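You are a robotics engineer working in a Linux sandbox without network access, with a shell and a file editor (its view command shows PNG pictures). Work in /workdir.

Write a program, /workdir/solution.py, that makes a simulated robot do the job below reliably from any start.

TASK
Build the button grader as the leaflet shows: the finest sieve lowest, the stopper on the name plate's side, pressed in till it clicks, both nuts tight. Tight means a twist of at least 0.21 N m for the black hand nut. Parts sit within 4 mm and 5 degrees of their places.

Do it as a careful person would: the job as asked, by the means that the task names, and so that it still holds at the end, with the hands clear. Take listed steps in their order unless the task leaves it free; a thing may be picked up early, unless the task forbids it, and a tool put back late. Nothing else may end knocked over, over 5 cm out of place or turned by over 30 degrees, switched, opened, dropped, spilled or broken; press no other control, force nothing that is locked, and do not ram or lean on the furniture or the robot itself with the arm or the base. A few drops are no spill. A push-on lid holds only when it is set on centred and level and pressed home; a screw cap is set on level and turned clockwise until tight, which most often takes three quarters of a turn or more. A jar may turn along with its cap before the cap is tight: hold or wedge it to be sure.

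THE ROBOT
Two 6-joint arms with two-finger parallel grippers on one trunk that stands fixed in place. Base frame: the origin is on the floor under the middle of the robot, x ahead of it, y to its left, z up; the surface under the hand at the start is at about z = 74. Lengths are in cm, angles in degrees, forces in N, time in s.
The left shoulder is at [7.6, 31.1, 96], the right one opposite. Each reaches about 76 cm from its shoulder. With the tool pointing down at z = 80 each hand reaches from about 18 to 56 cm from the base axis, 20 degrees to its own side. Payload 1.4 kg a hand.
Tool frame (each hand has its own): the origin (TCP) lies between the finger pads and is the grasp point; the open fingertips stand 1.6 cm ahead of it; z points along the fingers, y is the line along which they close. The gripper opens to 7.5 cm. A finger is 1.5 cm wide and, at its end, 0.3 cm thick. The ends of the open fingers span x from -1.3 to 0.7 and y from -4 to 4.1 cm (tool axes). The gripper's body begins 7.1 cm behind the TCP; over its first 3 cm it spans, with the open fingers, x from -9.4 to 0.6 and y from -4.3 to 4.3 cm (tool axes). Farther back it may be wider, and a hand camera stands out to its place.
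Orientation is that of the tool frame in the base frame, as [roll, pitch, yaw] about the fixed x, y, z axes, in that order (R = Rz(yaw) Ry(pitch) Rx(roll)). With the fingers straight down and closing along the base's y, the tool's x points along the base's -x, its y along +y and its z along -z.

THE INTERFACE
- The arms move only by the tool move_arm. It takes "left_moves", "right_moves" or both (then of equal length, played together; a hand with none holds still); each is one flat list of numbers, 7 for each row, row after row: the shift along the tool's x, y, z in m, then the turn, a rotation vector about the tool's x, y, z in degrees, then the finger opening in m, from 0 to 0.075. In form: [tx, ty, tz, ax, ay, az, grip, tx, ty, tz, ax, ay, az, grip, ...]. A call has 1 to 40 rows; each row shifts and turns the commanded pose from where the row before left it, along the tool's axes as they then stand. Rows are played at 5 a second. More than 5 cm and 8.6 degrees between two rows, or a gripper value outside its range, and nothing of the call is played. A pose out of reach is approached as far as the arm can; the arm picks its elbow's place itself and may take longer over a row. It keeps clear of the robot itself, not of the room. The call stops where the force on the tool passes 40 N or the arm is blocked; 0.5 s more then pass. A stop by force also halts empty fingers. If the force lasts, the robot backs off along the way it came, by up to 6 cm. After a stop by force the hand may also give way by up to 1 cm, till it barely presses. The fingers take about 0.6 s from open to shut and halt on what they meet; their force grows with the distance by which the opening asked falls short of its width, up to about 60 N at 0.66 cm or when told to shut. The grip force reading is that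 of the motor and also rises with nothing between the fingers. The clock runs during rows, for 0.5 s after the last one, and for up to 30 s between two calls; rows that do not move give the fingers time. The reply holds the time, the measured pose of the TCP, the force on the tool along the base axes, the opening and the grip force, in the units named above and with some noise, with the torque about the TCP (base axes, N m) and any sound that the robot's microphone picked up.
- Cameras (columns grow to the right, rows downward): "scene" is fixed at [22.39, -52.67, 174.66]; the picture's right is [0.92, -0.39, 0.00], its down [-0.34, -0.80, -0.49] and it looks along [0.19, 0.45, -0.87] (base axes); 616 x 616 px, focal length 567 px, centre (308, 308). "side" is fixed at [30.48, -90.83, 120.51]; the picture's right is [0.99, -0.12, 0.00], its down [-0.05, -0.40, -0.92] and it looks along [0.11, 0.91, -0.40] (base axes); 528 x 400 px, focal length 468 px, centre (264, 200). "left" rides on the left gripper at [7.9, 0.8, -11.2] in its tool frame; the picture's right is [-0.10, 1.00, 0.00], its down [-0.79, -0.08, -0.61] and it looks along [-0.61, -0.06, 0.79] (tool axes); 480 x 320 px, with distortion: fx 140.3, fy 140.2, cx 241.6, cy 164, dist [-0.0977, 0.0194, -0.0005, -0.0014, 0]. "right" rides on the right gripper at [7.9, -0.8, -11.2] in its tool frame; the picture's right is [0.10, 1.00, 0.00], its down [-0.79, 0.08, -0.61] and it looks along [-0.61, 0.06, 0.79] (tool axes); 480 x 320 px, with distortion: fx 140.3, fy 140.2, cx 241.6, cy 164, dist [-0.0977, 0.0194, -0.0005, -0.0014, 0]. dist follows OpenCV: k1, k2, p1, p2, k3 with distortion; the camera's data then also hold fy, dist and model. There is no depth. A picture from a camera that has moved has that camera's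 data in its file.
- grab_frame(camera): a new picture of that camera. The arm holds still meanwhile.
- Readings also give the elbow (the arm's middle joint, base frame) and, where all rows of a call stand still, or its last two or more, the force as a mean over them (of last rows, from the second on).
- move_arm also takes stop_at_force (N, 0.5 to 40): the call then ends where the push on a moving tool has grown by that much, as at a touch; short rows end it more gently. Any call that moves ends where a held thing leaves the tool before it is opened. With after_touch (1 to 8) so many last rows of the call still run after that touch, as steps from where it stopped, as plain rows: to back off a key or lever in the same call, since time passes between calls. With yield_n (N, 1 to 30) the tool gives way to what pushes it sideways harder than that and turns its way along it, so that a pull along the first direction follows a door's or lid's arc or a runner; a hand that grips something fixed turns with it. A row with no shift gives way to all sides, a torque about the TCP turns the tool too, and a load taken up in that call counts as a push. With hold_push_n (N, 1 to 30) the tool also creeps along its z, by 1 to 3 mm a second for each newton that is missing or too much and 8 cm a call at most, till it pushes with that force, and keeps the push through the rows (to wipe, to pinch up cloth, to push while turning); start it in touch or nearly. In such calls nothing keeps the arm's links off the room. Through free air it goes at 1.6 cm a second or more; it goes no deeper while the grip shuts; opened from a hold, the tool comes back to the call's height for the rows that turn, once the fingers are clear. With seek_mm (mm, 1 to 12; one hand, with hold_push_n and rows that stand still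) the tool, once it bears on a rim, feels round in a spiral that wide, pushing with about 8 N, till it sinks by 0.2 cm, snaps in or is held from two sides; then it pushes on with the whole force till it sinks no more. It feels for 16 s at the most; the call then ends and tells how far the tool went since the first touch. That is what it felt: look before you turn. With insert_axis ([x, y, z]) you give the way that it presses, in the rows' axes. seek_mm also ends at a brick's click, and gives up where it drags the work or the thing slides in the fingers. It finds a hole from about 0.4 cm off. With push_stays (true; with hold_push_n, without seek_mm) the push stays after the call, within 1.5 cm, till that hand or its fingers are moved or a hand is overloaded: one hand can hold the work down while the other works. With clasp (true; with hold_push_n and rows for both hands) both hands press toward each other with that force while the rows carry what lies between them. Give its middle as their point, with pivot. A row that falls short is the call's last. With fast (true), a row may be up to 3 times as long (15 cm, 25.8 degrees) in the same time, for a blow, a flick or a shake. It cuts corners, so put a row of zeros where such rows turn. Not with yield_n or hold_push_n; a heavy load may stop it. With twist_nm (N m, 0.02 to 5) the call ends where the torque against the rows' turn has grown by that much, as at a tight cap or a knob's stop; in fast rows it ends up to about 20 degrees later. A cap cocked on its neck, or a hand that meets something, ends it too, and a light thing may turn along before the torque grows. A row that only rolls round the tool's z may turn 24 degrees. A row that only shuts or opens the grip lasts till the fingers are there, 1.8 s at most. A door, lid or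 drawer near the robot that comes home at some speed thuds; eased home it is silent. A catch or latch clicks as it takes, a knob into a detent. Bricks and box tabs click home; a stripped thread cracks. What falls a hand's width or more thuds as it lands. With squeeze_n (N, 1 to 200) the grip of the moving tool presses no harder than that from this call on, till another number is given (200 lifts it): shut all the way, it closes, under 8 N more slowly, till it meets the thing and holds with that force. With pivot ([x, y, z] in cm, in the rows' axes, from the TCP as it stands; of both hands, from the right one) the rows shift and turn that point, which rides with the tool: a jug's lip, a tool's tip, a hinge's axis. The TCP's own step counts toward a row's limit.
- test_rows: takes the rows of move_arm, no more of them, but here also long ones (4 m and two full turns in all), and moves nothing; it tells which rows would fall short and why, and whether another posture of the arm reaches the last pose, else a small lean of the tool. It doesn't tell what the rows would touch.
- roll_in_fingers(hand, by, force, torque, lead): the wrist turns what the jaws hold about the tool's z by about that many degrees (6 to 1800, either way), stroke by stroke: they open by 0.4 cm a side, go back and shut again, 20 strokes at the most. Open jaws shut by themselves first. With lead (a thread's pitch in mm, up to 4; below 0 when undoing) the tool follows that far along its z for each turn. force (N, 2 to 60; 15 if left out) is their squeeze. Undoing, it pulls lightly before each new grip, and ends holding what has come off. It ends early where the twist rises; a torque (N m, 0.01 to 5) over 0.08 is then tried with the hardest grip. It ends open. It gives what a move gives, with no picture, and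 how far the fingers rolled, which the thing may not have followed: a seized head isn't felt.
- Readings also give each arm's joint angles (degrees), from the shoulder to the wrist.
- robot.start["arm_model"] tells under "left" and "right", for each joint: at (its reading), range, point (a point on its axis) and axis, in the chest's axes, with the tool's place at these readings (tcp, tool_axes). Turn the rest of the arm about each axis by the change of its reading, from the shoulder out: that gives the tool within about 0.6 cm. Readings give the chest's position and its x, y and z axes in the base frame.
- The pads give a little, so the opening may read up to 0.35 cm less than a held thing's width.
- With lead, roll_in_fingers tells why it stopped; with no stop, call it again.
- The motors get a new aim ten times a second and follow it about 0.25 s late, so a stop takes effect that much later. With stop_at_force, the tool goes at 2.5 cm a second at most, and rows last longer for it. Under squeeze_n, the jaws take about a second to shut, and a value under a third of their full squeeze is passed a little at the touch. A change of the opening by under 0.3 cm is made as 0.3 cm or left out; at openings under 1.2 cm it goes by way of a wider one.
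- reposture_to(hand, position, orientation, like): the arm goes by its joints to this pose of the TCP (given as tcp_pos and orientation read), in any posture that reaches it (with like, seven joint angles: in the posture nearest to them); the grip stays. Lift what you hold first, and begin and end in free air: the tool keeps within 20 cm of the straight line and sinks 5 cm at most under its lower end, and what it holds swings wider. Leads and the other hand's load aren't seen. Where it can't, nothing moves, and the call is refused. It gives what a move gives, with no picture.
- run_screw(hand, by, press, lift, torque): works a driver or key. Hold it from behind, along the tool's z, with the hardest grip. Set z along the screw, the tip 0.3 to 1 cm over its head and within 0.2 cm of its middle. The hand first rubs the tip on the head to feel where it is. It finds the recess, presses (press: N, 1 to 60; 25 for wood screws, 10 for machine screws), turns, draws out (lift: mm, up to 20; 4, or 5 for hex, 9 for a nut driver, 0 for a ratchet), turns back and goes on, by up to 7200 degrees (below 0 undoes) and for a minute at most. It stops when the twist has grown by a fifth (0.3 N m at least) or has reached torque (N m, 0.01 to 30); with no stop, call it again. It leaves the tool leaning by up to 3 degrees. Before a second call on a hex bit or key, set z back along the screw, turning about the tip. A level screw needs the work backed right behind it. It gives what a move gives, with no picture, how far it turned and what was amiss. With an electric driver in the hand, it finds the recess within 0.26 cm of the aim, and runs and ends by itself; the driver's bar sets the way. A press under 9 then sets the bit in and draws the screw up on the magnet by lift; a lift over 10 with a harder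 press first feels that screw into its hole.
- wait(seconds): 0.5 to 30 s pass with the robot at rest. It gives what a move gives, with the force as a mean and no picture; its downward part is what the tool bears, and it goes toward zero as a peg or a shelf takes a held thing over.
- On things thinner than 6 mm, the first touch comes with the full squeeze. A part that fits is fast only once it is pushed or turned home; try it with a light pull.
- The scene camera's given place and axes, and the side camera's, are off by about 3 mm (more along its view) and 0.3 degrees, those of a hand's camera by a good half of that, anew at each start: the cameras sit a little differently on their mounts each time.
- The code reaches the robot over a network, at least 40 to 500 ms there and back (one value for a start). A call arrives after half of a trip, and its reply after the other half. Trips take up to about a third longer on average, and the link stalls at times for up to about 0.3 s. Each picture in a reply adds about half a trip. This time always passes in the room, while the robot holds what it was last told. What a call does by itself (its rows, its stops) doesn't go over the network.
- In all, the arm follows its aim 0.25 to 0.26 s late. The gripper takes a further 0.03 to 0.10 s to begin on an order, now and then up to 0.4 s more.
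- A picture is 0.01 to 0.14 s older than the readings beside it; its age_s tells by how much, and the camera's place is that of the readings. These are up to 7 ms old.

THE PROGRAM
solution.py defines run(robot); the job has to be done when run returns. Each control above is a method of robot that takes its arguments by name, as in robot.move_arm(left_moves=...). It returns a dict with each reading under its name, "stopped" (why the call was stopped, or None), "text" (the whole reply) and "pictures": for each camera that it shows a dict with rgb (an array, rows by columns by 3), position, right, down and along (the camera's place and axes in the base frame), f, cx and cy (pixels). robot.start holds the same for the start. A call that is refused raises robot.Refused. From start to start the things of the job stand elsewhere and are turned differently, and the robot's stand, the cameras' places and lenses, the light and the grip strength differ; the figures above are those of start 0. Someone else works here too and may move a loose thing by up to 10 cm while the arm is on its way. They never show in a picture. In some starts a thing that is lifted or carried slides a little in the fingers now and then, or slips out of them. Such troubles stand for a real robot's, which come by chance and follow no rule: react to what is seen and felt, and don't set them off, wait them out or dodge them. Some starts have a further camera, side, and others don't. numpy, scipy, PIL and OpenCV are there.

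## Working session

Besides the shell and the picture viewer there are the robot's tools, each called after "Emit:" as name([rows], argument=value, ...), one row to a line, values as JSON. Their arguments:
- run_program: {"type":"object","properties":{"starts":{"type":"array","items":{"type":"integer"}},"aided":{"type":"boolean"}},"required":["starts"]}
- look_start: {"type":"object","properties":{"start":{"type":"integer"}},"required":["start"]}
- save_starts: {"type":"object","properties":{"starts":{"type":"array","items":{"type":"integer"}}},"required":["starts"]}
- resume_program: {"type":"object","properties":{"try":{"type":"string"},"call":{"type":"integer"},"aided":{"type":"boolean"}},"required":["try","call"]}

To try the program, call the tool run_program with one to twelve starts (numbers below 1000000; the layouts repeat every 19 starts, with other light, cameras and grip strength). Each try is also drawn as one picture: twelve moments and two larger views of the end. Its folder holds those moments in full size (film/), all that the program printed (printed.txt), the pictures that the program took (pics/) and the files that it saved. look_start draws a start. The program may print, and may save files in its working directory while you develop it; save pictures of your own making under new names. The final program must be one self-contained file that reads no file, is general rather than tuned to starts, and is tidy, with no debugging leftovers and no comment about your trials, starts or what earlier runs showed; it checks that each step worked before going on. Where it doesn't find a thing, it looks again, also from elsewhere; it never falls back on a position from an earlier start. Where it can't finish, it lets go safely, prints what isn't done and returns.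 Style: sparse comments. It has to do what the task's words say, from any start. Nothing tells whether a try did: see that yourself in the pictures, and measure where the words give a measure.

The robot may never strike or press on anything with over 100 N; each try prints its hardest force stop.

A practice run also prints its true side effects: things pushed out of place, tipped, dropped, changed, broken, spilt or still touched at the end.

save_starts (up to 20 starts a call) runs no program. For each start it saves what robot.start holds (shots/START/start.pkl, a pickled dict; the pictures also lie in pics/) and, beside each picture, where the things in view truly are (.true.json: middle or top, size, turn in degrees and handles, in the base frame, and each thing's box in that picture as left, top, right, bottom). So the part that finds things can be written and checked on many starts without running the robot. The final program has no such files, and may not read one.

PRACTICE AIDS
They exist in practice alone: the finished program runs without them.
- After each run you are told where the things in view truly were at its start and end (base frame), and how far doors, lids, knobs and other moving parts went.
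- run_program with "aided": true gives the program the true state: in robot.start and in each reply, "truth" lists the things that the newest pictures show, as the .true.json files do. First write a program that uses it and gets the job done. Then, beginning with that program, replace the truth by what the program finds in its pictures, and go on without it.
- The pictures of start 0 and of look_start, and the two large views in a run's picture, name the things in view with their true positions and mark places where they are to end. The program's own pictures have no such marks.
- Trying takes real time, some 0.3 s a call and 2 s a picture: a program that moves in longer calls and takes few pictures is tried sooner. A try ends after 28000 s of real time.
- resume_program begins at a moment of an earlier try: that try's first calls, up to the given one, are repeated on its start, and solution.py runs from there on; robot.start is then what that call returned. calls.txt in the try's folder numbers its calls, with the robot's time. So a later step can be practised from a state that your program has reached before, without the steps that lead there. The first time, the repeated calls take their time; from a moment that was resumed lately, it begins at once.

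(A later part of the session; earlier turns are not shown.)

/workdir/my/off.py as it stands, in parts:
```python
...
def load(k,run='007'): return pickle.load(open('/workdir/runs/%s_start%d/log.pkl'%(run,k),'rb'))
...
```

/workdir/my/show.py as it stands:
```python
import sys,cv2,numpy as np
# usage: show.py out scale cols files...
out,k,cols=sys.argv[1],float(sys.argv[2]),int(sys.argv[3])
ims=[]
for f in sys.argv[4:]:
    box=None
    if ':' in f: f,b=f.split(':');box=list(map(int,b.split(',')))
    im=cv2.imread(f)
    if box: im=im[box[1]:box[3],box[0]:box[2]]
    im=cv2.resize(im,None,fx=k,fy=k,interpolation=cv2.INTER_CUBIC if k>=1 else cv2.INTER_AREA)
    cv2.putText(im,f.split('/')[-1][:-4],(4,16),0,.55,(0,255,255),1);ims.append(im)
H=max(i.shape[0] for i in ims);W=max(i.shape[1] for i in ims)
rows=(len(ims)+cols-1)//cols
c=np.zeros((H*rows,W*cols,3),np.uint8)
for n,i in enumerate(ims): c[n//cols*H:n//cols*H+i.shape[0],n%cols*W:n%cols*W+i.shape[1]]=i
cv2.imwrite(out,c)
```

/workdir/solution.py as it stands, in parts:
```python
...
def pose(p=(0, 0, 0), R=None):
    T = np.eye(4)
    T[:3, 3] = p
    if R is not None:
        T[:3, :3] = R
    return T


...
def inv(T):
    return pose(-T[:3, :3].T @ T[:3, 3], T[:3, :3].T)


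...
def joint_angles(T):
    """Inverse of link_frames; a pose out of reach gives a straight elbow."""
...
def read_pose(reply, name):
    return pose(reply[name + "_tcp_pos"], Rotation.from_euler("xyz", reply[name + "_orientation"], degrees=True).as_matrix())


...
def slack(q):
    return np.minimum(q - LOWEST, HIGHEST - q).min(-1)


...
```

View /tmp/a.png

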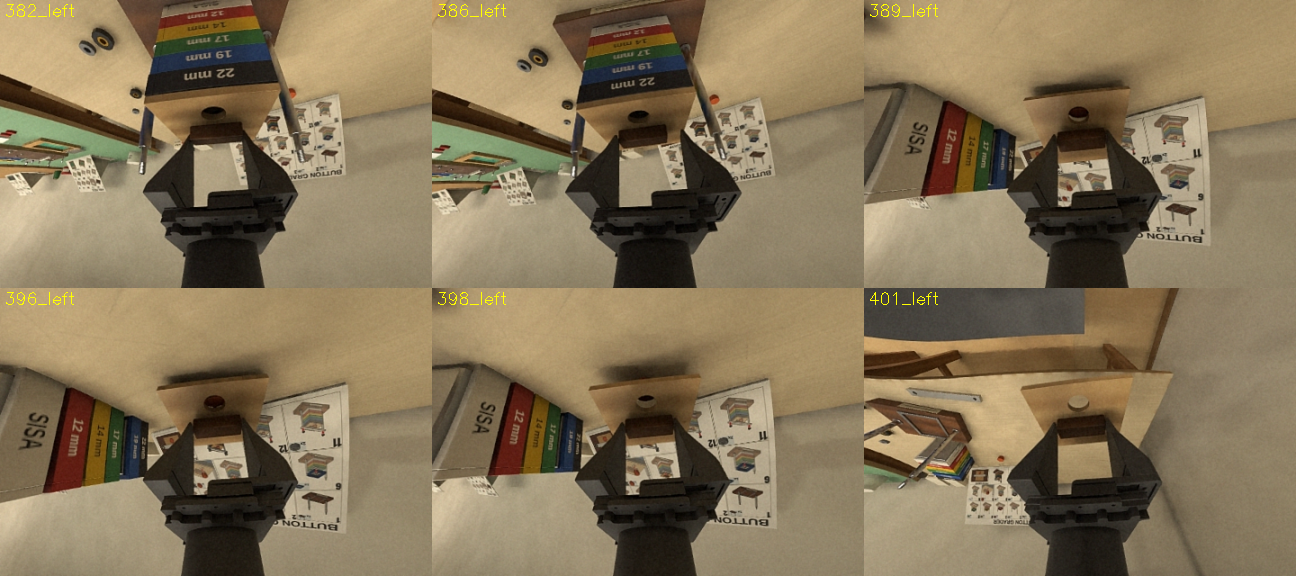

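View /tmp/b.png

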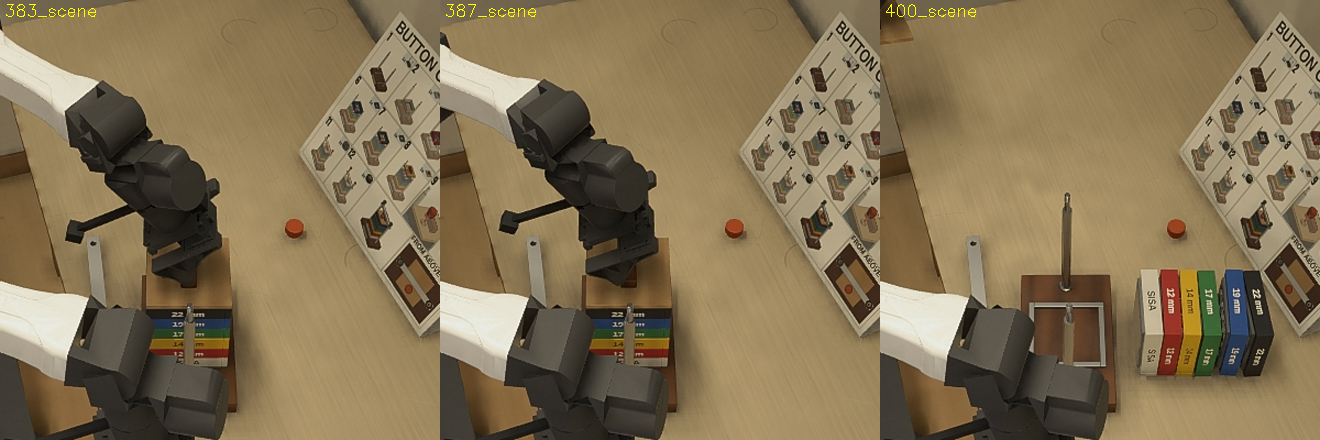

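```bash
cd /workdir && cat src/j_parts.py
```

```text
# ---------------------------------------------------------------- picking and placing

SEATS = [(kind, pose((0, 0, 3.3 + PITCH * k))) for k, kind in enumerate(TRAYS)] \
    + [("lid", pose((0, 0, 18.3))), ("stopper", pose((0, HOLE_Y, 18.85))), ("bar", pose((0, 0, ROD_SHOULDER)))] \
    + [(kind, pose((s * ROD_X, 0, z))) for kind, z in (("buffer", 22.7), ("nut", 23.7)) for s in (1, -1)]
# Heights over its seat: where a part that is out of line is stopped, and below which it has surely entered.
ENTRY = dict(dict.fromkeys(NESTING, (0.5, 0.25)), stopper=(0.8, 0.6), bar=(3.2, 2.85), buffer=(2.0, 1.65), nut=(1.0, 0.84))
# The gap under a part that counts as seated; the bar rocks on the lid's handle till the nuts are on.
PLAY = dict(dict.fromkeys(NESTING, 0.25), stopper=0.55, bar=0.9, buffer=0.65, nut=0.55)
# Offsets along the hand camera's line of sight, where it judges worst.
TRIALS = (0, 0, 0.2, -0.2, 0.4, -0.4)
HOVER = 4.5
PRESS = 27
CORNERS = np.array([(1, 1), (1, -1), (-1, 1), (-1, -1)])
# How a held thing may give in the fingers, along and about the tool's axes.
SLIDE = np.array([0.1, 0.03, 0.1, 0.3, 1.5, 0.3])
Move = collections.namedtuple("Move", "cost arm pick place")


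def spread(thing, shift, lean, turn, height=None):
    return np.array([shift, shift, shift if height is None else height, lean, lean, turn * (thing.shape.radius > 3)])


def seen(support, least=0.3):
    wanted, got = support
    return got > least * wanted + 1


def gap_under(thing, G):
    """How far the highest part of a thing is over its place."""
    off = inv(G) @ thing.W
    return off[2, 3] + np.abs(off[2, :2]) @ thing.shape.high[:2] * (thing.shape.radius > 3)


def tipped(corner, offset, height, lean):
    """A tray or lid over its seat with one corner of its foot lowest, and shifted toward that corner."""
    pivot, axis = np.r_[4.8 * corner, 0], unit(np.cross(UP, np.r_[corner, 0]))
    return pose(pivot + np.r_[offset * corner, height], rot(lean * axis)) @ pose(-pivot)


def cheapest(options):
    return min((entry[0] for entry in options.values()), default=np.inf)


def best_move(picks, places):
    moves = [Move(picks[key][0] + places[key][0], key[0], picks[key][1], places[key][1]) for key in picks if key in places]
    return min(moves, key=lambda move: move.cost, default=Move(np.inf, None, None, None))


class Handler(Mover):
    def __init__(self, robot):
        super().__init__(robot)
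        self.base, self.built, self.came_from = None, [], None

    @property
    def loose(self):
        return [thing for thing in self.world.things if thing.parent is None and thing is not self.base]

    @property
    def stack(self):
        return [thing for thing in self.built if thing.kind in NESTING]

    def goal(self, kind, seat):
        """A part's seat, shifted toward the middle of the part that it nests in."""
        if not self.stack or kind not in NESTING + ("stopper",):
            return self.base.W @ seat
        T = self.stack[-1].T
        return self.base.W @ flat(*T[:2, 3], 0, 0.6 * yaw_of(T)) @ seat

    def options(self, kind, W, things, rise=HOVER, turning=False, skews=(0,), push=0):
        """The ways in which either hand can hold a thing at W."""
        found = {}
        for arm in self.arms.values():
            planner = Planner(self.world, arm, things, False, push)
            costs = planner.stroke_costs(W, rise) if turning else planner.grasp_costs(kind, W, rise, skews)
            found.update({(arm, family): entry for family, entry in costs.items()})
        return found

    def pick_options(self, thing):
        found = self.options(thing.kind, thing.W, self.others(thing))
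        if cheapest(found) > 7 and thing.shape.radius > 3:
            found = self.options(thing.kind, thing.W, self.others(thing), skews=(0, 12, -12, 24, -24))
        return found

    def seat_options(self, kind, G, things):
        if kind == "stopper":
            things = [Body(thing.W, kind="handle") if thing.kind == "lid" else thing for thing in things]
        push = PRESS * (kind == "stopper" and not self.world.latched)
        return self.options(kind, G, things, ENTRY[kind][0] + 1.0, kind == "nut", push=push)

    def others(self, thing):
        return [other for other in self.world.things if other is not thing]

    def spots(self, thing, things, count):
        """Free places on the table, most of them where both hands reach."""
        planner, random, found = Planner(self.world, self.arms["left"], things, False), np.random.default_rng(len(self.built)), []
        for attempt in range(1500):
            centre = thing.W[:2, 3] if attempt % 3 == 2 else (36, 0)
            W = flat(*random.normal(centre, np.array([7, 12]) * (1 + attempt / 500)), TABLE, random.uniform(0, 360))
            if 22 < W[0, 3] < 62 and planner.clear(thing.kind, W):
                found.append(W)
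                if len(found) == count:
                    break
        return found

    def best_detour(self, thing, picks, places, later=(), keep_free=()):
        """The best place at which to set a thing down on its way, with the move that takes it there."""
        things, best = self.others(thing), (np.inf, None, None)
        for k, W in enumerate(self.spots(thing, things + list(keep_free), 40)):
            here = self.options(thing.kind, W, things + list(later))
            first = best_move(picks, here)
            onward = best_move(here, places).cost if places else cheapest(here)
            cost = first.cost + min(onward, 40 + 0.3 * norm(W[:2, 3] - (36, 0)))
            if cost < best[0]:
                best = (cost, first, W)
            if k >= 12 and best[0] < cheapest(picks) + 12:
                break
        return best

    def sight(self, arm, thing, sigma, *cameras):
        """Measures a thing anew; returns its support."""
        self.belief.loosen(thing, sigma)
        return self.world.look(arm.name, *cameras)[1][thing]

    def forget(self, thing):
        if thing in self.built or thing is self.base and self.built:
            return
        self.world.things.remove(thing)
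        if thing is not self.base:
            G = self.goal(*SEATS[len(self.built)])
            self.world.lost[thing.kind] = G if norm((G - thing.W)[:2, 3]) < 1.5 else thing.W

    def lose(self, thing, why):
        self.forget(thing)
        raise Trouble(f"the {thing.kind} {why}")

    def pick(self, thing, move):
        """Takes a thing, whose axes are first renamed to suit the grasp at its goal."""
        arm, grasp, world = move.arm, move.place, self.world
        approach = askew(grasp.T, move.pick.skew)
        doubt = spread(thing, 0.15, 0.1, 0.6, 0.02) if on_table(thing.W) else spread(thing, 0.5, 2.5, 2.5)
        world.hang(thing, None, thing.W @ move.pick.T @ inv(grasp.T), doubt)
        self.rest(world.other(arm))
        world.views.clear()
        arm.failed.append(coordinates(thing.W @ approach))
        self.travel(arm, over(thing.W @ approach, HOVER), move.pick.opening)
        for height in (2.3, 0):
            support = self.sight(arm, thing, spread(thing, 0.05, 0, 0.2, 0), *["scene"] * (not on_table(thing.W)))
            if not seen(support) or height and on_table(thing.W) and world.has_rival(thing):
                self.lose(thing, "is not where it was")
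            self.reach(arm, over(thing.W @ approach, height), 0.12 + 0.04 * height)
        self.grip(arm, 0, 6 if thing.kind == "buffer" else 200)
        if abs(arm.width - grasp.width) > 0.4:
            self.lose(thing, "was not gripped")
        thing.T = thing.W @ approach @ inv(grasp.T)
        self.sight(arm, thing, np.maximum(spread(thing, 0.15, 0.15, 1.8, 0.015) * (1 + abs(move.pick.skew) / 10), doubt))
        arm.held, self.came_from = thing, thing.W
        world.hang(thing, arm.hand, thing.W, spread(thing, 0.06, 1.0, 0.7))
        arm.failed.pop()
        arm.unsettle(2)
        self.withdraw(arm, HOVER - 0.5)
        self.check_hold(arm)

    def check_hold(self, arm, *cameras, share=1.0):
        """Measures how the held thing lies in the fingers."""
        thing, world = arm.held, self.world
        if arm.width < 0.4:
            arm.held = None
            self.lose(thing, "has slipped out")
        if thing.shape.radius > 3:
            self.belief.loosen(thing, share * SLIDE, about=arm.hand)
        else:
            self.belief.loosen(thing, spread(thing, 0.04 * share ** 2, share, 0, 0.15 * share))
        views, support = world.look(arm.name, *cameras)
        if share == 1 and thing.shape.radius > 3 and not seen(support[thing], 0.6):
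            own, twin = Belief(), Body(thing.T, arm.hand, thing.kind)
            own.reset(twin, np.zeros(6))
            own.loosen(twin, 4 * SLIDE, about=arm.hand)
            wanted, got = own.fit(views, [twin], self.others(thing) + [twin, arm.hand], WIDE)[twin]
            if got > support[thing][1] + 0.2 * wanted:
                thing.T = twin.T
                self.belief.loosen(thing, 2 * SLIDE, about=arm.hand)
                support = self.belief.fit(views, world.things, world.scene, NARROW)
        return support[thing]

    def carry(self, arm, G, height):
        self.travel(arm, raised(G, height) @ inv(arm.held.T))
        self.check_hold(arm, "scene")
        if not seen(sum(self.world.support[thing] for thing in [self.base] + self.built), 0.25):
            self.lose(self.base, "is not where it was")

    def let_go(self, arm, parent):
        thing, arm.held = arm.held, None
        if thing:
            self.world.hang(thing, parent, thing.W, spread(thing, 0.08, 0.6, 0.8))
        self.grip(arm, min(arm.width + 1.7, 7.5))
        arm.unsettle(2)

    def withdraw(self, arm, height=3.2):
        self.slide(arm, (over if arm.place[2] < SHELF_TOP else raised)(arm.hand.W, height), 0.5)

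    def set_down(self, arm, W):
        thing = arm.held
        self.travel(arm, raised(W, 3) @ inv(thing.T))
        self.check_hold(arm, "scene")
        self.reach(arm, raised(W, 0.7) @ inv(thing.T), 0.25)
        self.slide(arm, raised(W, -0.15) @ inv(thing.T), 0.2, False)
        self.let_go(arm, None)
        self.world.hang(thing, None, flat(*thing.W[:2, 3], TABLE, yaw_of(thing.W)), spread(thing, 0.2, 0.1, 1.5, 0.02))
        self.withdraw(arm)
        if not seen(self.sight(arm, thing, np.zeros(6))):
            self.lose(thing, "did not stay where it was set down")

    def plan_fetch(self, kind, seat, detours=0):
        """The cost of bringing a part to its seat, the part, the first move and, if it goes by the table, the place."""
        parts = [thing for thing in self.loose if thing.kind == kind]
        parts = [thing for thing in parts if not on_table(thing.W)] or parts
        places = self.seat_options(kind, self.goal(kind, seat), self.others(parts[0]))
        picks = {thing: self.pick_options(thing) for thing in parts}
        thing = min(parts, key=lambda part: (best_move(picks[part], places).cost, cheapest(picks[part])))
        move = best_move(picks[thing], places)
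        if move.cost > cheapest(picks[thing]) + cheapest(places) + 5 + 4 * detours:
            cost, first, W = self.best_detour(thing, picks[thing], places)
            if cost + 3 < move.cost:
                return cost, thing, first, W
        return move.cost, thing, move, None

    def fetch(self, kind, seat, plan):
        for detours in range(1, 5):
            _, thing, move, W = plan
            if not move.arm:
                break
            self.pick(thing, move)
            if W is None:
                return move.arm
            self.set_down(move.arm, W)
            plan = self.plan_fetch(kind, seat, detours)
        raise Trouble(f"found no way to bring the {kind} to its seat")

    def wiggle(self, arm, G, radius, turn, rows=24):
        """Leads the held thing round a place in a dying spiral."""
        k = np.arange(rows + 1)
        ways = np.c_[radius * np.cos(0.8 * k), radius * np.sin(0.8 * k), 0 * k, turn * np.sin(1.15 * k)] * (1 - k[:, None] / rows)
        self.play(arm, [arm.angles(G @ flat(*way) @ inv(arm.held.T)) for way in ways], False)

    def middle(self):
        """The middle of the base; once both nuts are on, the point between them, which is seen from as near as the lid."""
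        nuts = [thing.T[:2, 3] for thing in self.built if thing.kind == "nut"]
        return np.mean(nuts, 0) if len(nuts) == 2 else np.zeros(2)

    def worst_offset(self, top, seat):
        offsets = np.array([thing.T[:2, 3] for thing in self.stack] + [(inv(self.base.W @ seat) @ top.W)[:2, 3]])
        return max(offsets - self.middle(), key=norm)

    def centre(self, arm, thing, seat, within=0.26):
        """Works the stack into line by its top part, which the hand grips."""
        for _ in range(3):
            worst = self.worst_offset(thing, seat)
            if norm(worst) < within:
                break
            top = Body(inv(arm.hand.W) @ thing.W, arm.hand, thing.kind)
            for share in (-0.06 * len(self.stack), 0.05):
                G = self.base.W @ flat(*self.middle() + share * np.clip(worst / 0.25, -1, 1), 0) @ seat
                way = unit((G - top.W)[:3, 3] * (1, 1, 0))
                for push in (0.5, 1.5, 3, 4.5, 6):
                    down = 0.7 + 8 * np.clip(gap_under(top, G) - 0.1, 0, 0.3)
                    self.play(arm, [arm.angles(G @ inv(top.T))] * 2, False, push * way - down * UP)
                    if (G - top.W)[:3, 3] @ way < 0.08:
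                        break
            self.play(arm, [arm.linkage.q] * 2, False)
            self.measure_stack(arm, 0.15)

    def loosen_stack(self, shift):
        for thing in self.stack:
            self.belief.loosen(thing, spread(thing, shift, 0, 4 * shift, 0))

    def measure_stack(self, arm, shift):
        self.loosen_stack(shift)
        if arm.held:
            self.check_hold(arm, "scene")
        else:
            self.world.look(arm.name, "scene")

    def nest(self, arm, seat):
        """Dips one corner of a tray or lid into the opening, draws it against both walls, and lays it level."""
        thing = arm.held

        def aim(*tip):
            return self.goal(thing.kind, seat) @ tipped(corner, *tip) @ inv(thing.T)

        self.carry(arm, self.goal(thing.kind, seat), 2.0)
        G, tried = self.goal(thing.kind, seat), np.zeros(4)
        for _ in range(6):
            stages = [np.array([G @ tipped(corner, *tip) @ inv(thing.T) for corner in CORNERS])
                      for tip in ((-0.3, 1.2, 4.5), (0.25, 0.1, 4.5))]
            costs = np.minimum(Planner(self.world, arm).pose_costs(arm.width, *stages), 30)
            k = np.argmin(costs + tried + 5 * CORNERS @ (inv(self.base.W) @ G)[:2, 3])
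            corner, tried[k] = CORNERS[k], tried[k] + 3
            for _ in range(3):
                self.reach(arm, aim(-0.35, 1.1, 4.5))
                self.check_hold(arm, "scene", share=0.3)
                if arm.trim(aim(-0.35, 1.1, 4.5), EVEN)[1] < 0.25:
                    break
            self.slide(arm, aim(-0.35, 0.0, 4.5), 0.15, False)
            way = [aim(*tip) for tip in ((0.25, 0.0, 4.5), (0.25, -0.15, 2), (0.2, -0.25, 0), (0, -0.2, 0))]
            self.play(arm, arm.route(np.repeat(coordinates(np.array(way)), 2, 0), 0.15), False)
            for wiggled in (False, True):
                self.measure_stack(arm, 0.05)
                if gap_under(thing, self.goal(thing.kind, seat)) < 0.3:
                    return self.centre(arm, thing, seat)
                if not wiggled:
                    self.wiggle(arm, raised(self.goal(thing.kind, seat), -0.15), 0.4, 2.5)
            self.slide(arm, raised(arm.hand.W, 1.4), 0.3)
        raise Trouble(f"the {thing.kind} would not go in")

    def enter(self, arm, seat):
        """Lines the held part up in free air and lowers it; where it lands on a rim, feels round and tries close by."""
        thing = arm.held
        blocked, entered = ENTRY[thing.kind]
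        weights = (1, 1, 0.4, 0.05, 0.05, 0.16 if thing.kind == "bar" else 0.02)

        def aim(height):
            G = self.goal(thing.kind, seat)
            return shifted(G, trial * unit((G - arm.camera.W)[:3, 3] * (1, 1, 0)) + height * UP)

        self.carry(arm, self.goal(thing.kind, seat), blocked + 1.2)
        for k, trial in enumerate(TRIALS):
            for _ in range(4):
                self.reach(arm, aim(blocked + 0.5) @ inv(thing.T), 0.07, weights)
                self.check_hold(arm, *["scene"] * (k > 0), share=0.3)
                if arm.trim(aim(blocked + 0.5) @ inv(thing.T), weights)[1] < 0.12:
                    break
            q = arm.trim(aim(entered - 0.35) @ inv(thing.T), weights)[0]
            self.play(arm, np.linspace(arm.linkage.q, q, 5)[1:], False)
            for wiggled in (False, True):
                self.check_hold(arm, share=0.3)
                if gap_under(thing, self.goal(thing.kind, seat)) < entered:
                    off = (self.goal(thing.kind, seat) - thing.W)[:3, 3] * (1, 1, 0)
                    thing.T = inv(arm.hand.W) @ shifted(thing.W, off * np.clip(1 - 0.1 / (norm(off) + 1e-6), 0, 1))
                    return
                if not wiggled:
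                    self.wiggle(arm, aim(entered - 0.2), 0.3, 1.2)
            self.slide(arm, aim(blocked + 0.9) @ inv(thing.T), 0.3, False)
        raise Trouble(f"the {thing.kind} would not go in")

    def seated(self, thing, seat):
        G = self.goal(thing.kind, seat)
        off = inv(G) @ thing.W
        turned = thing.shape.radius > 3 and abs(yaw_of(off)) > 3
        return gap_under(thing, G) < PLAY[thing.kind] and norm(off[:2, 3]) < 0.4 and not turned

    def sits(self, arm, thing, seat):
        """Checks a part that was let go, which may have dropped the last bit onto its seat."""
        wanted, got = support = self.sight(arm, thing, spread(thing, 0.03, 0.2, 0.2), "scene")
        if not self.seated(thing, seat):
            W = thing.W
            self.world.hang(thing, self.base, self.goal(thing.kind, seat), spread(thing, 0.2, 1, 1.5))
            support = self.sight(arm, thing, np.zeros(6), "scene")
            if support[1] / (support[0] + 1) < got / (wanted + 1) - 0.02:
                self.world.hang(thing, self.base, W, spread(thing, 0.2, 1, 1.5))
        return seen(support, 0.1 if thing.kind == "buffer" else 0.3) and self.seated(thing, seat)
```

```bash
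cd /workdir && D=runs/054_start126/pics; for n in 371 375 378 382 386 389; do python3 -c "
import json,sys
d=json.load(open('$D/${n}_left.json'));print($n,{k:d[k] for k in d if k in('position','along','right','down')})"; done; sed -n 355,380p runs/054_start126/calls.txt | tr '\n' ';'; echo; cat src/h_plan.py
```

```text
371 {'position': [27.72, -9.53, 103.45], 'right': [0.328, 0.9424, -0.0647], 'down': [0.2843, -0.0332, 0.9582], 'along': [0.9008, -0.3328, -0.2789]}
375 {'position': [27.87, -9.54, 102.53], 'right': [0.3256, 0.9455, -0.002], 'down': [0.2156, -0.0722, 0.9738], 'along': [0.9206, -0.3176, -0.2274]}
378 {'position': [27.74, -9.64, 102.55], 'right': [0.3265, 0.9451, -0.0116], 'down': [0.223, -0.0651, 0.9727], 'along': [0.9185, -0.3202, -0.232]}
382 {'position': [27.89, -9.68, 101.52], 'right': [0.3273, 0.9432, -0.0559], 'down': [0.2753, -0.0387, 0.9606], 'along': [0.9038, -0.3298, -0.2724]}
386 {'position': [27.5, -9.1, 102.71], 'right': [0.3293, 0.9441, -0.0109], 'down': [0.3257, -0.1028, 0.9399], 'along': [0.8862, -0.3131, -0.3413]}
389 {'position': [51.6, 8.06, 84.88], 'right': [0.3862, 0.9223, -0.0109], 'down': [0.1668, -0.0583, 0.9843], 'along': [0.9072, -0.382, -0.1764]}
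355 592.9 s grab_frame;356 593.0 s grab_frame;357 595.3 s move_arm;358 597.0 s move_arm;359 597.1 s grab_frame;360 597.2 s grab_frame;361 606.7 s move_arm;362 606.7 s grab_frame;363 608.4 s move_arm;364 609.4 s move_arm;365 610.4 s move_arm;366 611.3 s move_arm;367 612.3 s move_arm;368 613.3 s move_arm;369 613.3 s grab_frame;370 615.0 s move_arm;371 615.1 s grab_frame;372 622.4 s move_arm;373 622.5 s grab_frame;374 622.6 s grab_frame;375 622.7 s grab_frame;376 630.4 s move_arm;377 630.5 s grab_frame;378 636.7 s move_arm;379 636.7 s grab_frame;380 643.2 s move_arm;


# ---------------------------------------------------------------- planning

TRUNK = [(np.eye(4), (0, SHELF_EDGE, 43, 1.2, 79.3, SHELF_TOP + 0.8))] + [(pose((0, y, 0)), (6, 0, 0, 6.5, 85, 104)) for y in (30, -30)]
# Width of the place where a thing is held, and the opening that goes round it.
WIDTHS = dict({kind: (0.8, 2.8) for kind in TRAYS}, lid=(2.1, 4.2), bar=(2.2, 4.2), buffer=(2.15, 4.0),
              nut=(2.9, 4.8), stopper=(2.95, 4.8))
Grasp = collections.namedtuple("Grasp", "T family opening width cost skew", defaults=[0])


def hold(x, y, tip, heading, tilt):
    """The tool pose whose pads meet the upright line at (x, y) and reach down to the height tip."""
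    across = -0.3 + 0.016 * tilt
    drop = ((0.7 if tilt > 0 else -1.3) - across) * np.sin(np.radians(tilt))
    return tool_poses((x, y, tip + drop, heading, tilt, 0)) @ pose((-across, 0, -1.6))


def askew(T, angle):
    return pose(T[:3, 3], rot(angle * UP) @ T[:3, :3]) if angle else T


def over(T, height):
    """Tool poses drawn up: straight, or along the fingers where these lean away from the camera."""
    T = T.copy()
    T[..., :3, 3] += height * np.where(T[..., 2:3, 0] > 0.1, T[..., :3, 2] / T[..., 2:3, 2], UP)
    return T


@functools.lru_cache(None)
def grasps(kind):
    """Ways to hold a thing; those of one family differ only by a turn that leaves the thing the same."""
    found, (width, opening) = [], WIDTHS[kind]
    for tilt in range(-30, 56, 5):
        cost = (max(abs(tilt - 12) - 8, 0) / 14) ** 2
        if kind in TRAYS:
            for way, s, quarter in itertools.product((1, -1), (-3, -1.5, 0, 1.5), range(4)):
                T = flat(0, 0, 0, 90 * quarter) @ hold(s, 5.29 * way, max(1.25, 0.07 * tilt - 1.9), 0, tilt)
                found.append(Grasp(T, (tilt, way, s), opening, width, cost + 0.1 * s * s))
        elif kind == "lid":
            for way, s in itertools.product((0, 180), (-1.5, 0, 1.5)):
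                found.append(Grasp(flat(0, 0, 0, way) @ hold(s, 0, 1.7, 0, tilt), (tilt, way, s), opening, width, cost + 0.1 * s * s))
            found += [Grasp(hold(0, 0, 1.7, way, tilt), (tilt, way), 7.5, 5.9, cost + 1) for way in (90, -90)]
        elif kind == "bar":
            for way, s in itertools.product((0, 180), (-4, -2, 0, 2)):
                found.append(Grasp(flat(0, 0, 0, way) @ hold(s, 0, 0.15, 0, tilt), (tilt, s), opening, width, cost + 0.08 * s * s))
        else:
            tip = dict(buffer=0.15, nut=0.4, stopper=1.05)[kind]
            found += [Grasp(hold(0, 0, tip, heading, tilt), tilt, opening, width, cost) for heading in range(0, 360, 10)]
    return found


def load_points(kind, in_hand):
    shape = SHAPES[kind]
    return apply(in_hand, shape.points[shape.rank < 80 / len(shape.points)])


def shortfall(value, need, want):
    return np.where(value < need, np.inf, np.clip((want - value) / (want - need), 0, 1) ** 2)


def slack(q):
    return np.minimum(q - LOWEST, HIGHEST - q).min(-1)


class Planner:
    """Judges the poses of one arm among the things that stand round it."""

    def __init__(self, world, arm, things=None, neighbour=True, push=0):
        self.world, self.arm, self.push = world, arm, push
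        things = [thing for thing in world.things if thing.parent is not arm.hand] if things is None else things
        blocks = TRUNK + [(thing.W, block) for thing in things for block in BLOCKS[thing.kind]]
        if neighbour:
            other = world.other(arm)
            centres, radii = other.balls(other.linkage.q, other.width)
            chosen = (radii > 3) | (np.arange(len(radii)) % 3 == 0)
            blocks += [(pose(c), (0, 0, 0, r + 0.7, -r - 0.5, r + 0.5)) for c, r in zip(centres[chosen], radii[chosen])]
        self.frames = np.float32([inv(W @ pose((b[0], 0, (b[4] + b[5]) / 2))) for W, b in blocks])
        self.sizes = np.float32([(b[1], b[2], (b[5] - b[4]) / 2, b[3]) for _, b in blocks])

    def distances(self, P, chosen=slice(None)):
        frames, sizes = self.frames[chosen], self.sizes[chosen]
        local = (np.float32(P) @ frames[:, :3, :3].reshape(-1, 3).T).reshape(len(P), -1, 3) + frames[:, :3, 3]
        x, y, z = np.moveaxis(np.abs(local) - sizes[:, :3], -1, 0)
        side = np.hypot(np.maximum(x, 0), np.maximum(y, 0)) + np.minimum(np.maximum(x, y), 0) - sizes[:, 3]
        return np.hypot(np.maximum(side, 0), np.maximum(z, 0)) + np.minimum(np.maximum(side, z), 0)

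    def room(self, q, width, load=None, berth=0.0):
        """For each posture the least distance to things, to the table, and to what stands tall behind the work."""
        centres, radii = self.arm.balls(q, width, load)
        radii[:len(ARM_BALLS)] += berth
        near = self.distances(centres[:, ::7].reshape(-1, 3)).min(0) < 11
        near[0] = True
        gaps = self.distances(centres.reshape(-1, 3), near).min(1).reshape(len(q), -1) - radii
        floor = (centres[..., 2] - radii - TABLE)
        tall = np.maximum(lookup(self.world.tall, centres) - radii, floor - 28) if self.world.tall is not None else floor + 9
        return gaps.min(1), floor, tall.min(1)

    def pose_costs(self, width, *stages):
        """How awkward each of several short moves is; a stage holds one pose of each."""
        T = np.stack(stages, 1)
        cost = np.full(len(T), np.inf)
        usable = np.flatnonzero(slack(self.arm.rough_angles(T)).min(1) > -6)
        q = self.arm.angles(T[usable])
        cost[usable] = 6 * shortfall(slack(q).min(1), 0, 14) + np.square(q[:, 0, 4:] / (55, 100)).sum(1)
        if self.push:
            cost[usable] += np.maximum(self.arm.give(q[:, 0], self.push) - 10, 0) ** 2 / 4
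        eye, tip = T.mean(1)[:, :3] @ self.arm.camera.T[:, 3], T[:, 0, :3, 3]
        sight = eye[:, 0] + (tip - eye)[:, 0] * np.maximum(eye[:, 2] - SHELF_TOP, 0) / np.maximum((eye - tip)[:, 2], 0.1)
        cost += 6 * shortfall(np.where(tip[:, 2] < SHELF_TOP, sight, 99), SHELF_EDGE, SHELF_EDGE + 2)
        for failed in self.arm.failed:
            cost += 8 * np.exp(-norm((coordinates(T[:, 0]) - failed) / (4, 4, 4, 25, 15, 99)) ** 2)
        q, usable = q[np.isfinite(cost[usable])], np.flatnonzero(np.isfinite(cost))
        for k in range(0, len(usable), 60):
            gap, floor, tall = self.room(q[k:k + 60].reshape(-1, 6), width)
            awkward = 8 * shortfall(gap, 0.15, 1.3) + 8 * shortfall(floor[:, :len(ARM_BALLS) + 7].min(1), 0.3, 1.5) + 20 * shortfall(tall, -9, 2)
            cost[usable[k:k + 60]] += awkward.reshape(-1, len(stages)).max(1)
        return cost

    def path(self, goal, width, load=None):
        """Places to pass on a clear way to the goal; they are kept, since the way in is often the way out."""
        for effort in range(4):
            places = self.search(goal, width, load, effort)
            if len(places):
                self.arm.trail = np.array([self.arm.place, *places])[::-1]
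                return places
        self.arm.failed += [self.arm.place, goal]
        raise NoWay(f"no clear way for the {self.arm.name} hand")

    def search(self, goal, width, load, effort):
        """The shortest way through a random graph whose legs are checked when they are first wanted."""
        start, scale = self.arm.place, np.array([1, 1, 1, 5, 3, 2])

        def cost_of(places, need):
            q = self.arm.angles(tool_poses(places))
            gap, floor, tall = self.room(q, width, load, 1.0 - effort / 3)
            gap = np.minimum(gap, floor.min(1))
            return 6 * shortfall(gap, need, 3.0) + shortfall(slack(q), spare, 6) + 30 * shortfall(tall, -9, 3), gap

        def passing(places):
            least = np.min([0.3 * norm(places[:, :3] - end[:3]) + own for end, own in zip(ends, need)], 0)
            return cost_of(places, np.minimum(least, 1.0 - 0.2 * effort))[0]

        def climb(place):
            """Short steps up and out of a tight place."""
            for _ in range(16):
                steps = place + random.normal(0, 0.8 * scale * (1, 1, 1, 1, 1, 0), (80, 6))
                place = steps[np.argmin(passing(steps) + passing((steps + place) / 2) - 3 * steps[:, 2])]
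                yield place

        ends = np.array([goal, start])
        spare = min(0, slack(self.arm.linkage.q) - 1, max(slack(self.arm.angles(tool_poses(goal))) - 1, -3.5))
        need = np.minimum(cost_of(ends, -9)[1] - 0.15, 1.0)
        random = np.random.default_rng(effort)
        share = random.uniform(-0.1, 1.1, (260, 1)) + random.normal(0, 0.2, (260, 6))
        far = start + share * (goal - start) + random.normal((0, 0, 4, 0, 0, 0), (8, 8, 5, 15, 6, 0), (260, 6))
        near = [end + (-back * np.cos(np.radians(end[3] * turn)), -back * np.sin(np.radians(end[3] * turn)), up, 0, 0, 0)
                for end in ends for up in (0, 3, 7, 13) for back, turn in ((0, 0), (6, 0), (13, 0), (6, 1), (13, 1))]
        close = np.repeat(ends, 150 * effort, 0)
        close += random.normal((0, 0, 2, 0, 0, 0), (5, 5, 3, 12, 8, 0), close.shape) * random.uniform(0.3, 2, (len(close), 1))
        scatter = np.vstack([near, random.permutation(np.vstack([far, close]))])
        if load is not None and effort < 2:
            scatter[:, 4:] = (start + goal)[4:] / 2
        nodes, legs = ends, []
        for end, chain in ((1, self.arm.trail), (1, [*climb(start)]), (0, [*climb(goal)])) if effort else ():
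            numbers = [end, *range(len(nodes), len(nodes) + len(chain))]
            nodes, legs = np.vstack([nodes, chain]), legs + list(zip(numbers, numbers[1:]))
        nodes = np.vstack([nodes, scatter[cost_of(scatter, 1.2 - 0.2 * effort)[0] < 3 + 3 * effort][:150 + 70 * effort]])
        lengths = norm((nodes[:, None] - nodes) / scale)
        costs, checked = lengths + 5, np.zeros(lengths.shape, bool)
        for attempt in range(1200):
            for a, b in legs:
                places = np.linspace(nodes[a], nodes[b], int(lengths[a, b] / 1.2) + 3)
                costs[a, b] = costs[b, a] = costs[a, b] + 1.2 * passing(places).sum()
                checked[a, b] = checked[b, a] = True
            total, previous = dijkstra(costs * np.where(checked, 1, 1.15 + attempt / 150), indices=0, return_predecessors=True)
            if np.isinf(total[1]):
                break
            way = [1]
            while way[-1]:
                way.append(previous[way[-1]])
            legs = [leg for leg in zip(way, way[1:]) if not checked[leg]]
            if not legs:
                return nodes[way[1:]]
        return []

    def grasp_costs(self, kind, W, rise, skews=(0,)):
        """For each family of grasps its best member on a thing at W, with the cost; a skewed grip turns the thing."""
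        options, best = [grasp._replace(skew=skew, opening=min(grasp.opening + abs(skew) / 20, 7.5))
                         for grasp in grasps(kind) for skew in skews], {}
        for opening in {grasp.opening for grasp in options}:
            some = [grasp for grasp in options if grasp.opening == opening]
            T = W @ np.array([askew(grasp.T, grasp.skew) for grasp in some])
            for grasp, cost in zip(some, self.pose_costs(opening, T, over(T, rise))):
                cost += grasp.cost + (grasp.skew / 12) ** 2
                if cost < best.get(grasp.family, (np.inf,))[0]:
                    best[grasp.family] = (cost, grasp)
        return best

    def stroke_costs(self, W, rise):
        """For each tilt the grasp from which a nut at W turns clockwise best, with the cost and the angle."""
        options, best = grasps("nut"), {}
        T = W @ np.array([grasp.T for grasp in options])
        costs = self.pose_costs(options[0].opening, T, raised(T, rise)).reshape(-1, 36)
        for steps in range(3, 12):
            worst = np.max([np.roll(costs, k, 1) for k in range(steps + 1)], 0).ravel()
            for grasp, cost in zip(options, worst + 10 * shortfall(steps, 2, 12)):
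                if cost + grasp.cost < best.get(grasp.family, (np.inf,))[0]:
                    best[grasp.family] = (cost + grasp.cost, grasp, 10 * steps)
        return best

    def clear(self, kind, W):
        """Whether a thing at W would stand free on the table."""
        edges = SHAPES[kind].points[::3]
        P = apply(W, np.vstack([edges, edges[::3] / 2]))
        return self.distances(P).min() > 2.2 and lookup(self.world.table, P).min() > 2
```

```bash
cd /workdir && D=runs/054_start126/pics; python3 my/show.py /tmp/a.png 2 2 $D/378_left.png:100,0,400,240 $D/382_left.png:100,0,400,240 $D/386_left.png:100,0,400,240 $D/389_left.png:100,0,400,240
```

```text
(no output)
```

View /tmp/a.png

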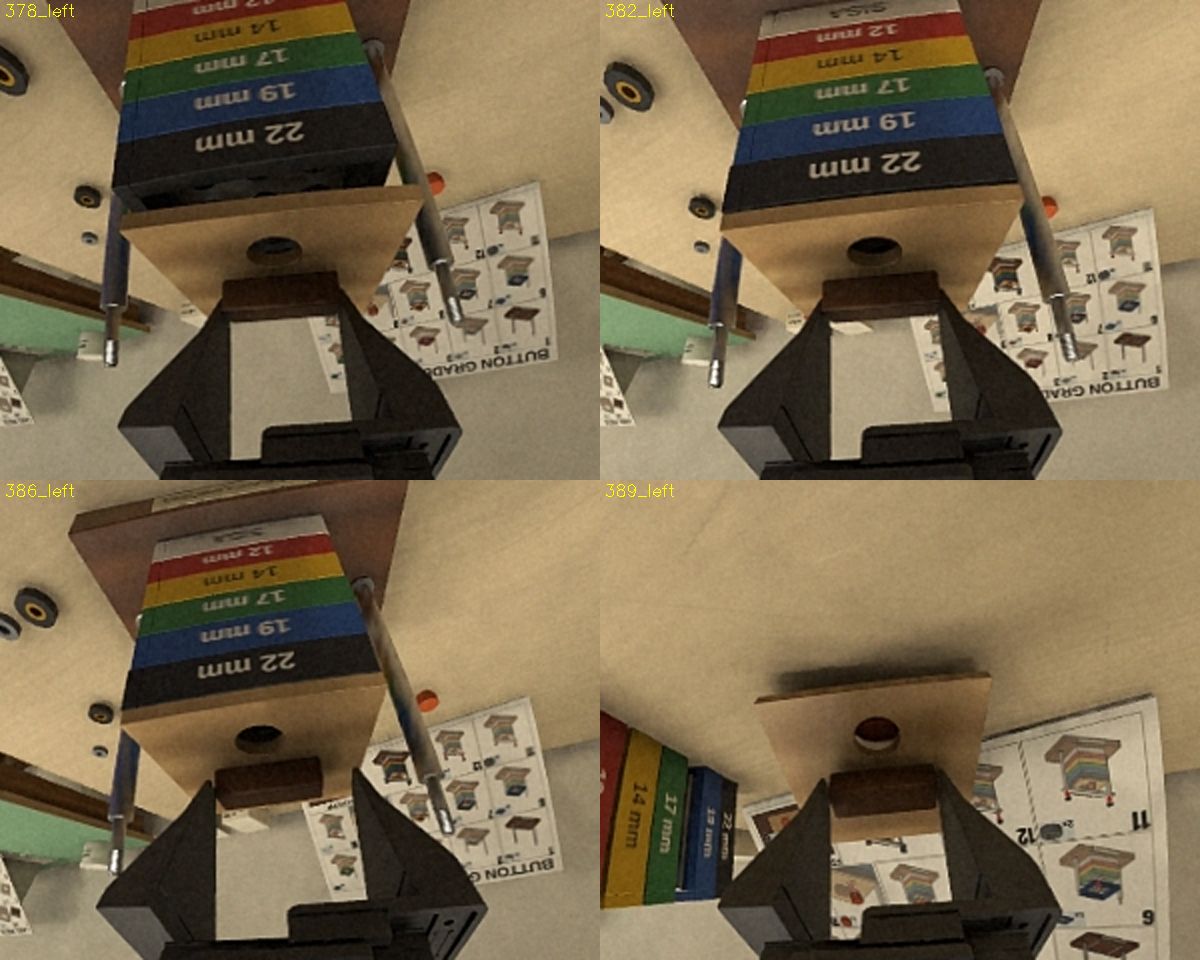

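```bash
cd /workdir && cat src/*.py > solution.py && cat >> solution.py <<'EOF'

def run(robot):
    s = robot.start
    print(s["text"][:1500])
    q = joint_angles(inv(pose((6, 30, 96))) @ read_pose(s, "left"))
    print(q.round(1), slack(q))
EOF
```

```text
(no output)
```

Emit:
resume_program(try="054_start126", call=358)

```text
start 126: the program ran to its end; ended at 597 s after 0 calls; force stops 0; side effects: gr lid is still touched; picture: runs/055_start126/film.png
truly, at the start (base frame, cm): grader base middle [48.7, 6.1, 86.4], turned -83.0 degrees; white catch pan middle [55.7, 46.4, 75.5], turned 11.0 degrees; red sieve middle [60.6, -18.3, 75.5], turned 0.0 degrees; yellow sieve middle [37.2, 26.0, 75.5], turned -89.0 degrees; green sieve middle [60.7, -33.7, 75.5], turned -139.0 degrees; blue sieve middle [37.0, 43.0, 75.5], turned 70.0 degrees; black sieve middle [40.3, -19.1, 75.5], turned -102.0 degrees; wooden lid middle [57.0, 27.7, 75.5], turned -78.0 degrees; cross bar middle [31.0, 0.4, 74.6], turned -99.0 degrees; rubber buffer middle [33.8, -35.7, 74.5], turned -12.0 degrees; rubber buffer middle [52.4, -46.4, 74.5], turned -98.0 degrees; orange stopper middle [65.1, 2.8, 75.1], turned -9.0 degrees; black hand nut middle [34.1, -31.0, 74.8], turned 111.0 degrees; black hand nut middle [46.1, -38.0, 74.8], turned 54.0 degrees
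truly, at the end (base frame, cm): grader base middle [41.5, -13.4, 86.4], turned -106.0 degrees; white catch pan middle [41.5, -13.4, 78.8], turned -106.0 degrees; red sieve middle [41.5, -13.5, 81.3], turned 74.0 degrees; yellow sieve middle [41.5, -13.4, 83.8], turned 164.0 degrees; green sieve middle [41.5, -13.4, 86.3], turned -106.0 degrees; blue sieve middle [41.5, -13.4, 88.8], turned -16.0 degrees; black sieve middle [41.4, -13.4, 91.3], turned -106.0 degrees; wooden lid middle [41.5, -13.4, 93.8], turned -106.0 degrees; cross bar middle [31.0, 0.4, 74.6], turned -99.0 degrees; rubber buffer middle [33.8, -35.7, 74.5], turned -12.0 degrees; rubber buffer middle [52.4, -46.4, 74.5], turned -98.0 degrees; orange stopper middle [65.1, 2.8, 75.1], turned -9.0 degrees; black hand nut middle [34.1, -31.0, 74.8], turned 111.0 degrees; black hand nut middle [46.1, -38.0, 74.8], turned 54.0 degrees
clock: 597.0
left_tcp_pos: [39.52, -13.36, 97.45]
left_orientation: [-175.7, 32.0, 167.8]
left_contact_force: [-3.1, 3.4, -0.4]
left_torque: [-0.09, 0.0, 0.02]
left_gripper_width: 7.5
left_grasp_force: 0.1
left_joint angles: [54.9, 52.5, 0.0, 31.9, 68.1, 107.7, 37.2]
left_elbow: [19.19, 11.2, 112.11]
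right_tcp_pos: [24.15, -42.3, 99.89]
right_orientation: [-179.2, 8.5, 176.5]
right_contact_force: [-1.0, 1.2, 0.4]
right_torque: [0.0, -0.06, 0.03]
right_gripper_width: 3.38
right_grasp_force: 0.1
right_joint angles: [-31.3, -10.1, 0.0, 108.6, 73.6, 86.8, -27.5]
right_elbow: [3.7, -28.59, 122.0]
left joints allow a turn about the tool's z of: [10.0, -80.0]
chest position: [-0.01, -0.01, 95.99]
chest axes: [[1.0, 0.0, 0.0], [0.0, 1.0, 0.0], [0.0, 0.0, 1.0]]
[-54.9  52.7  31.6  68.3  17.7 -37.1] 1.5988283489604243
```

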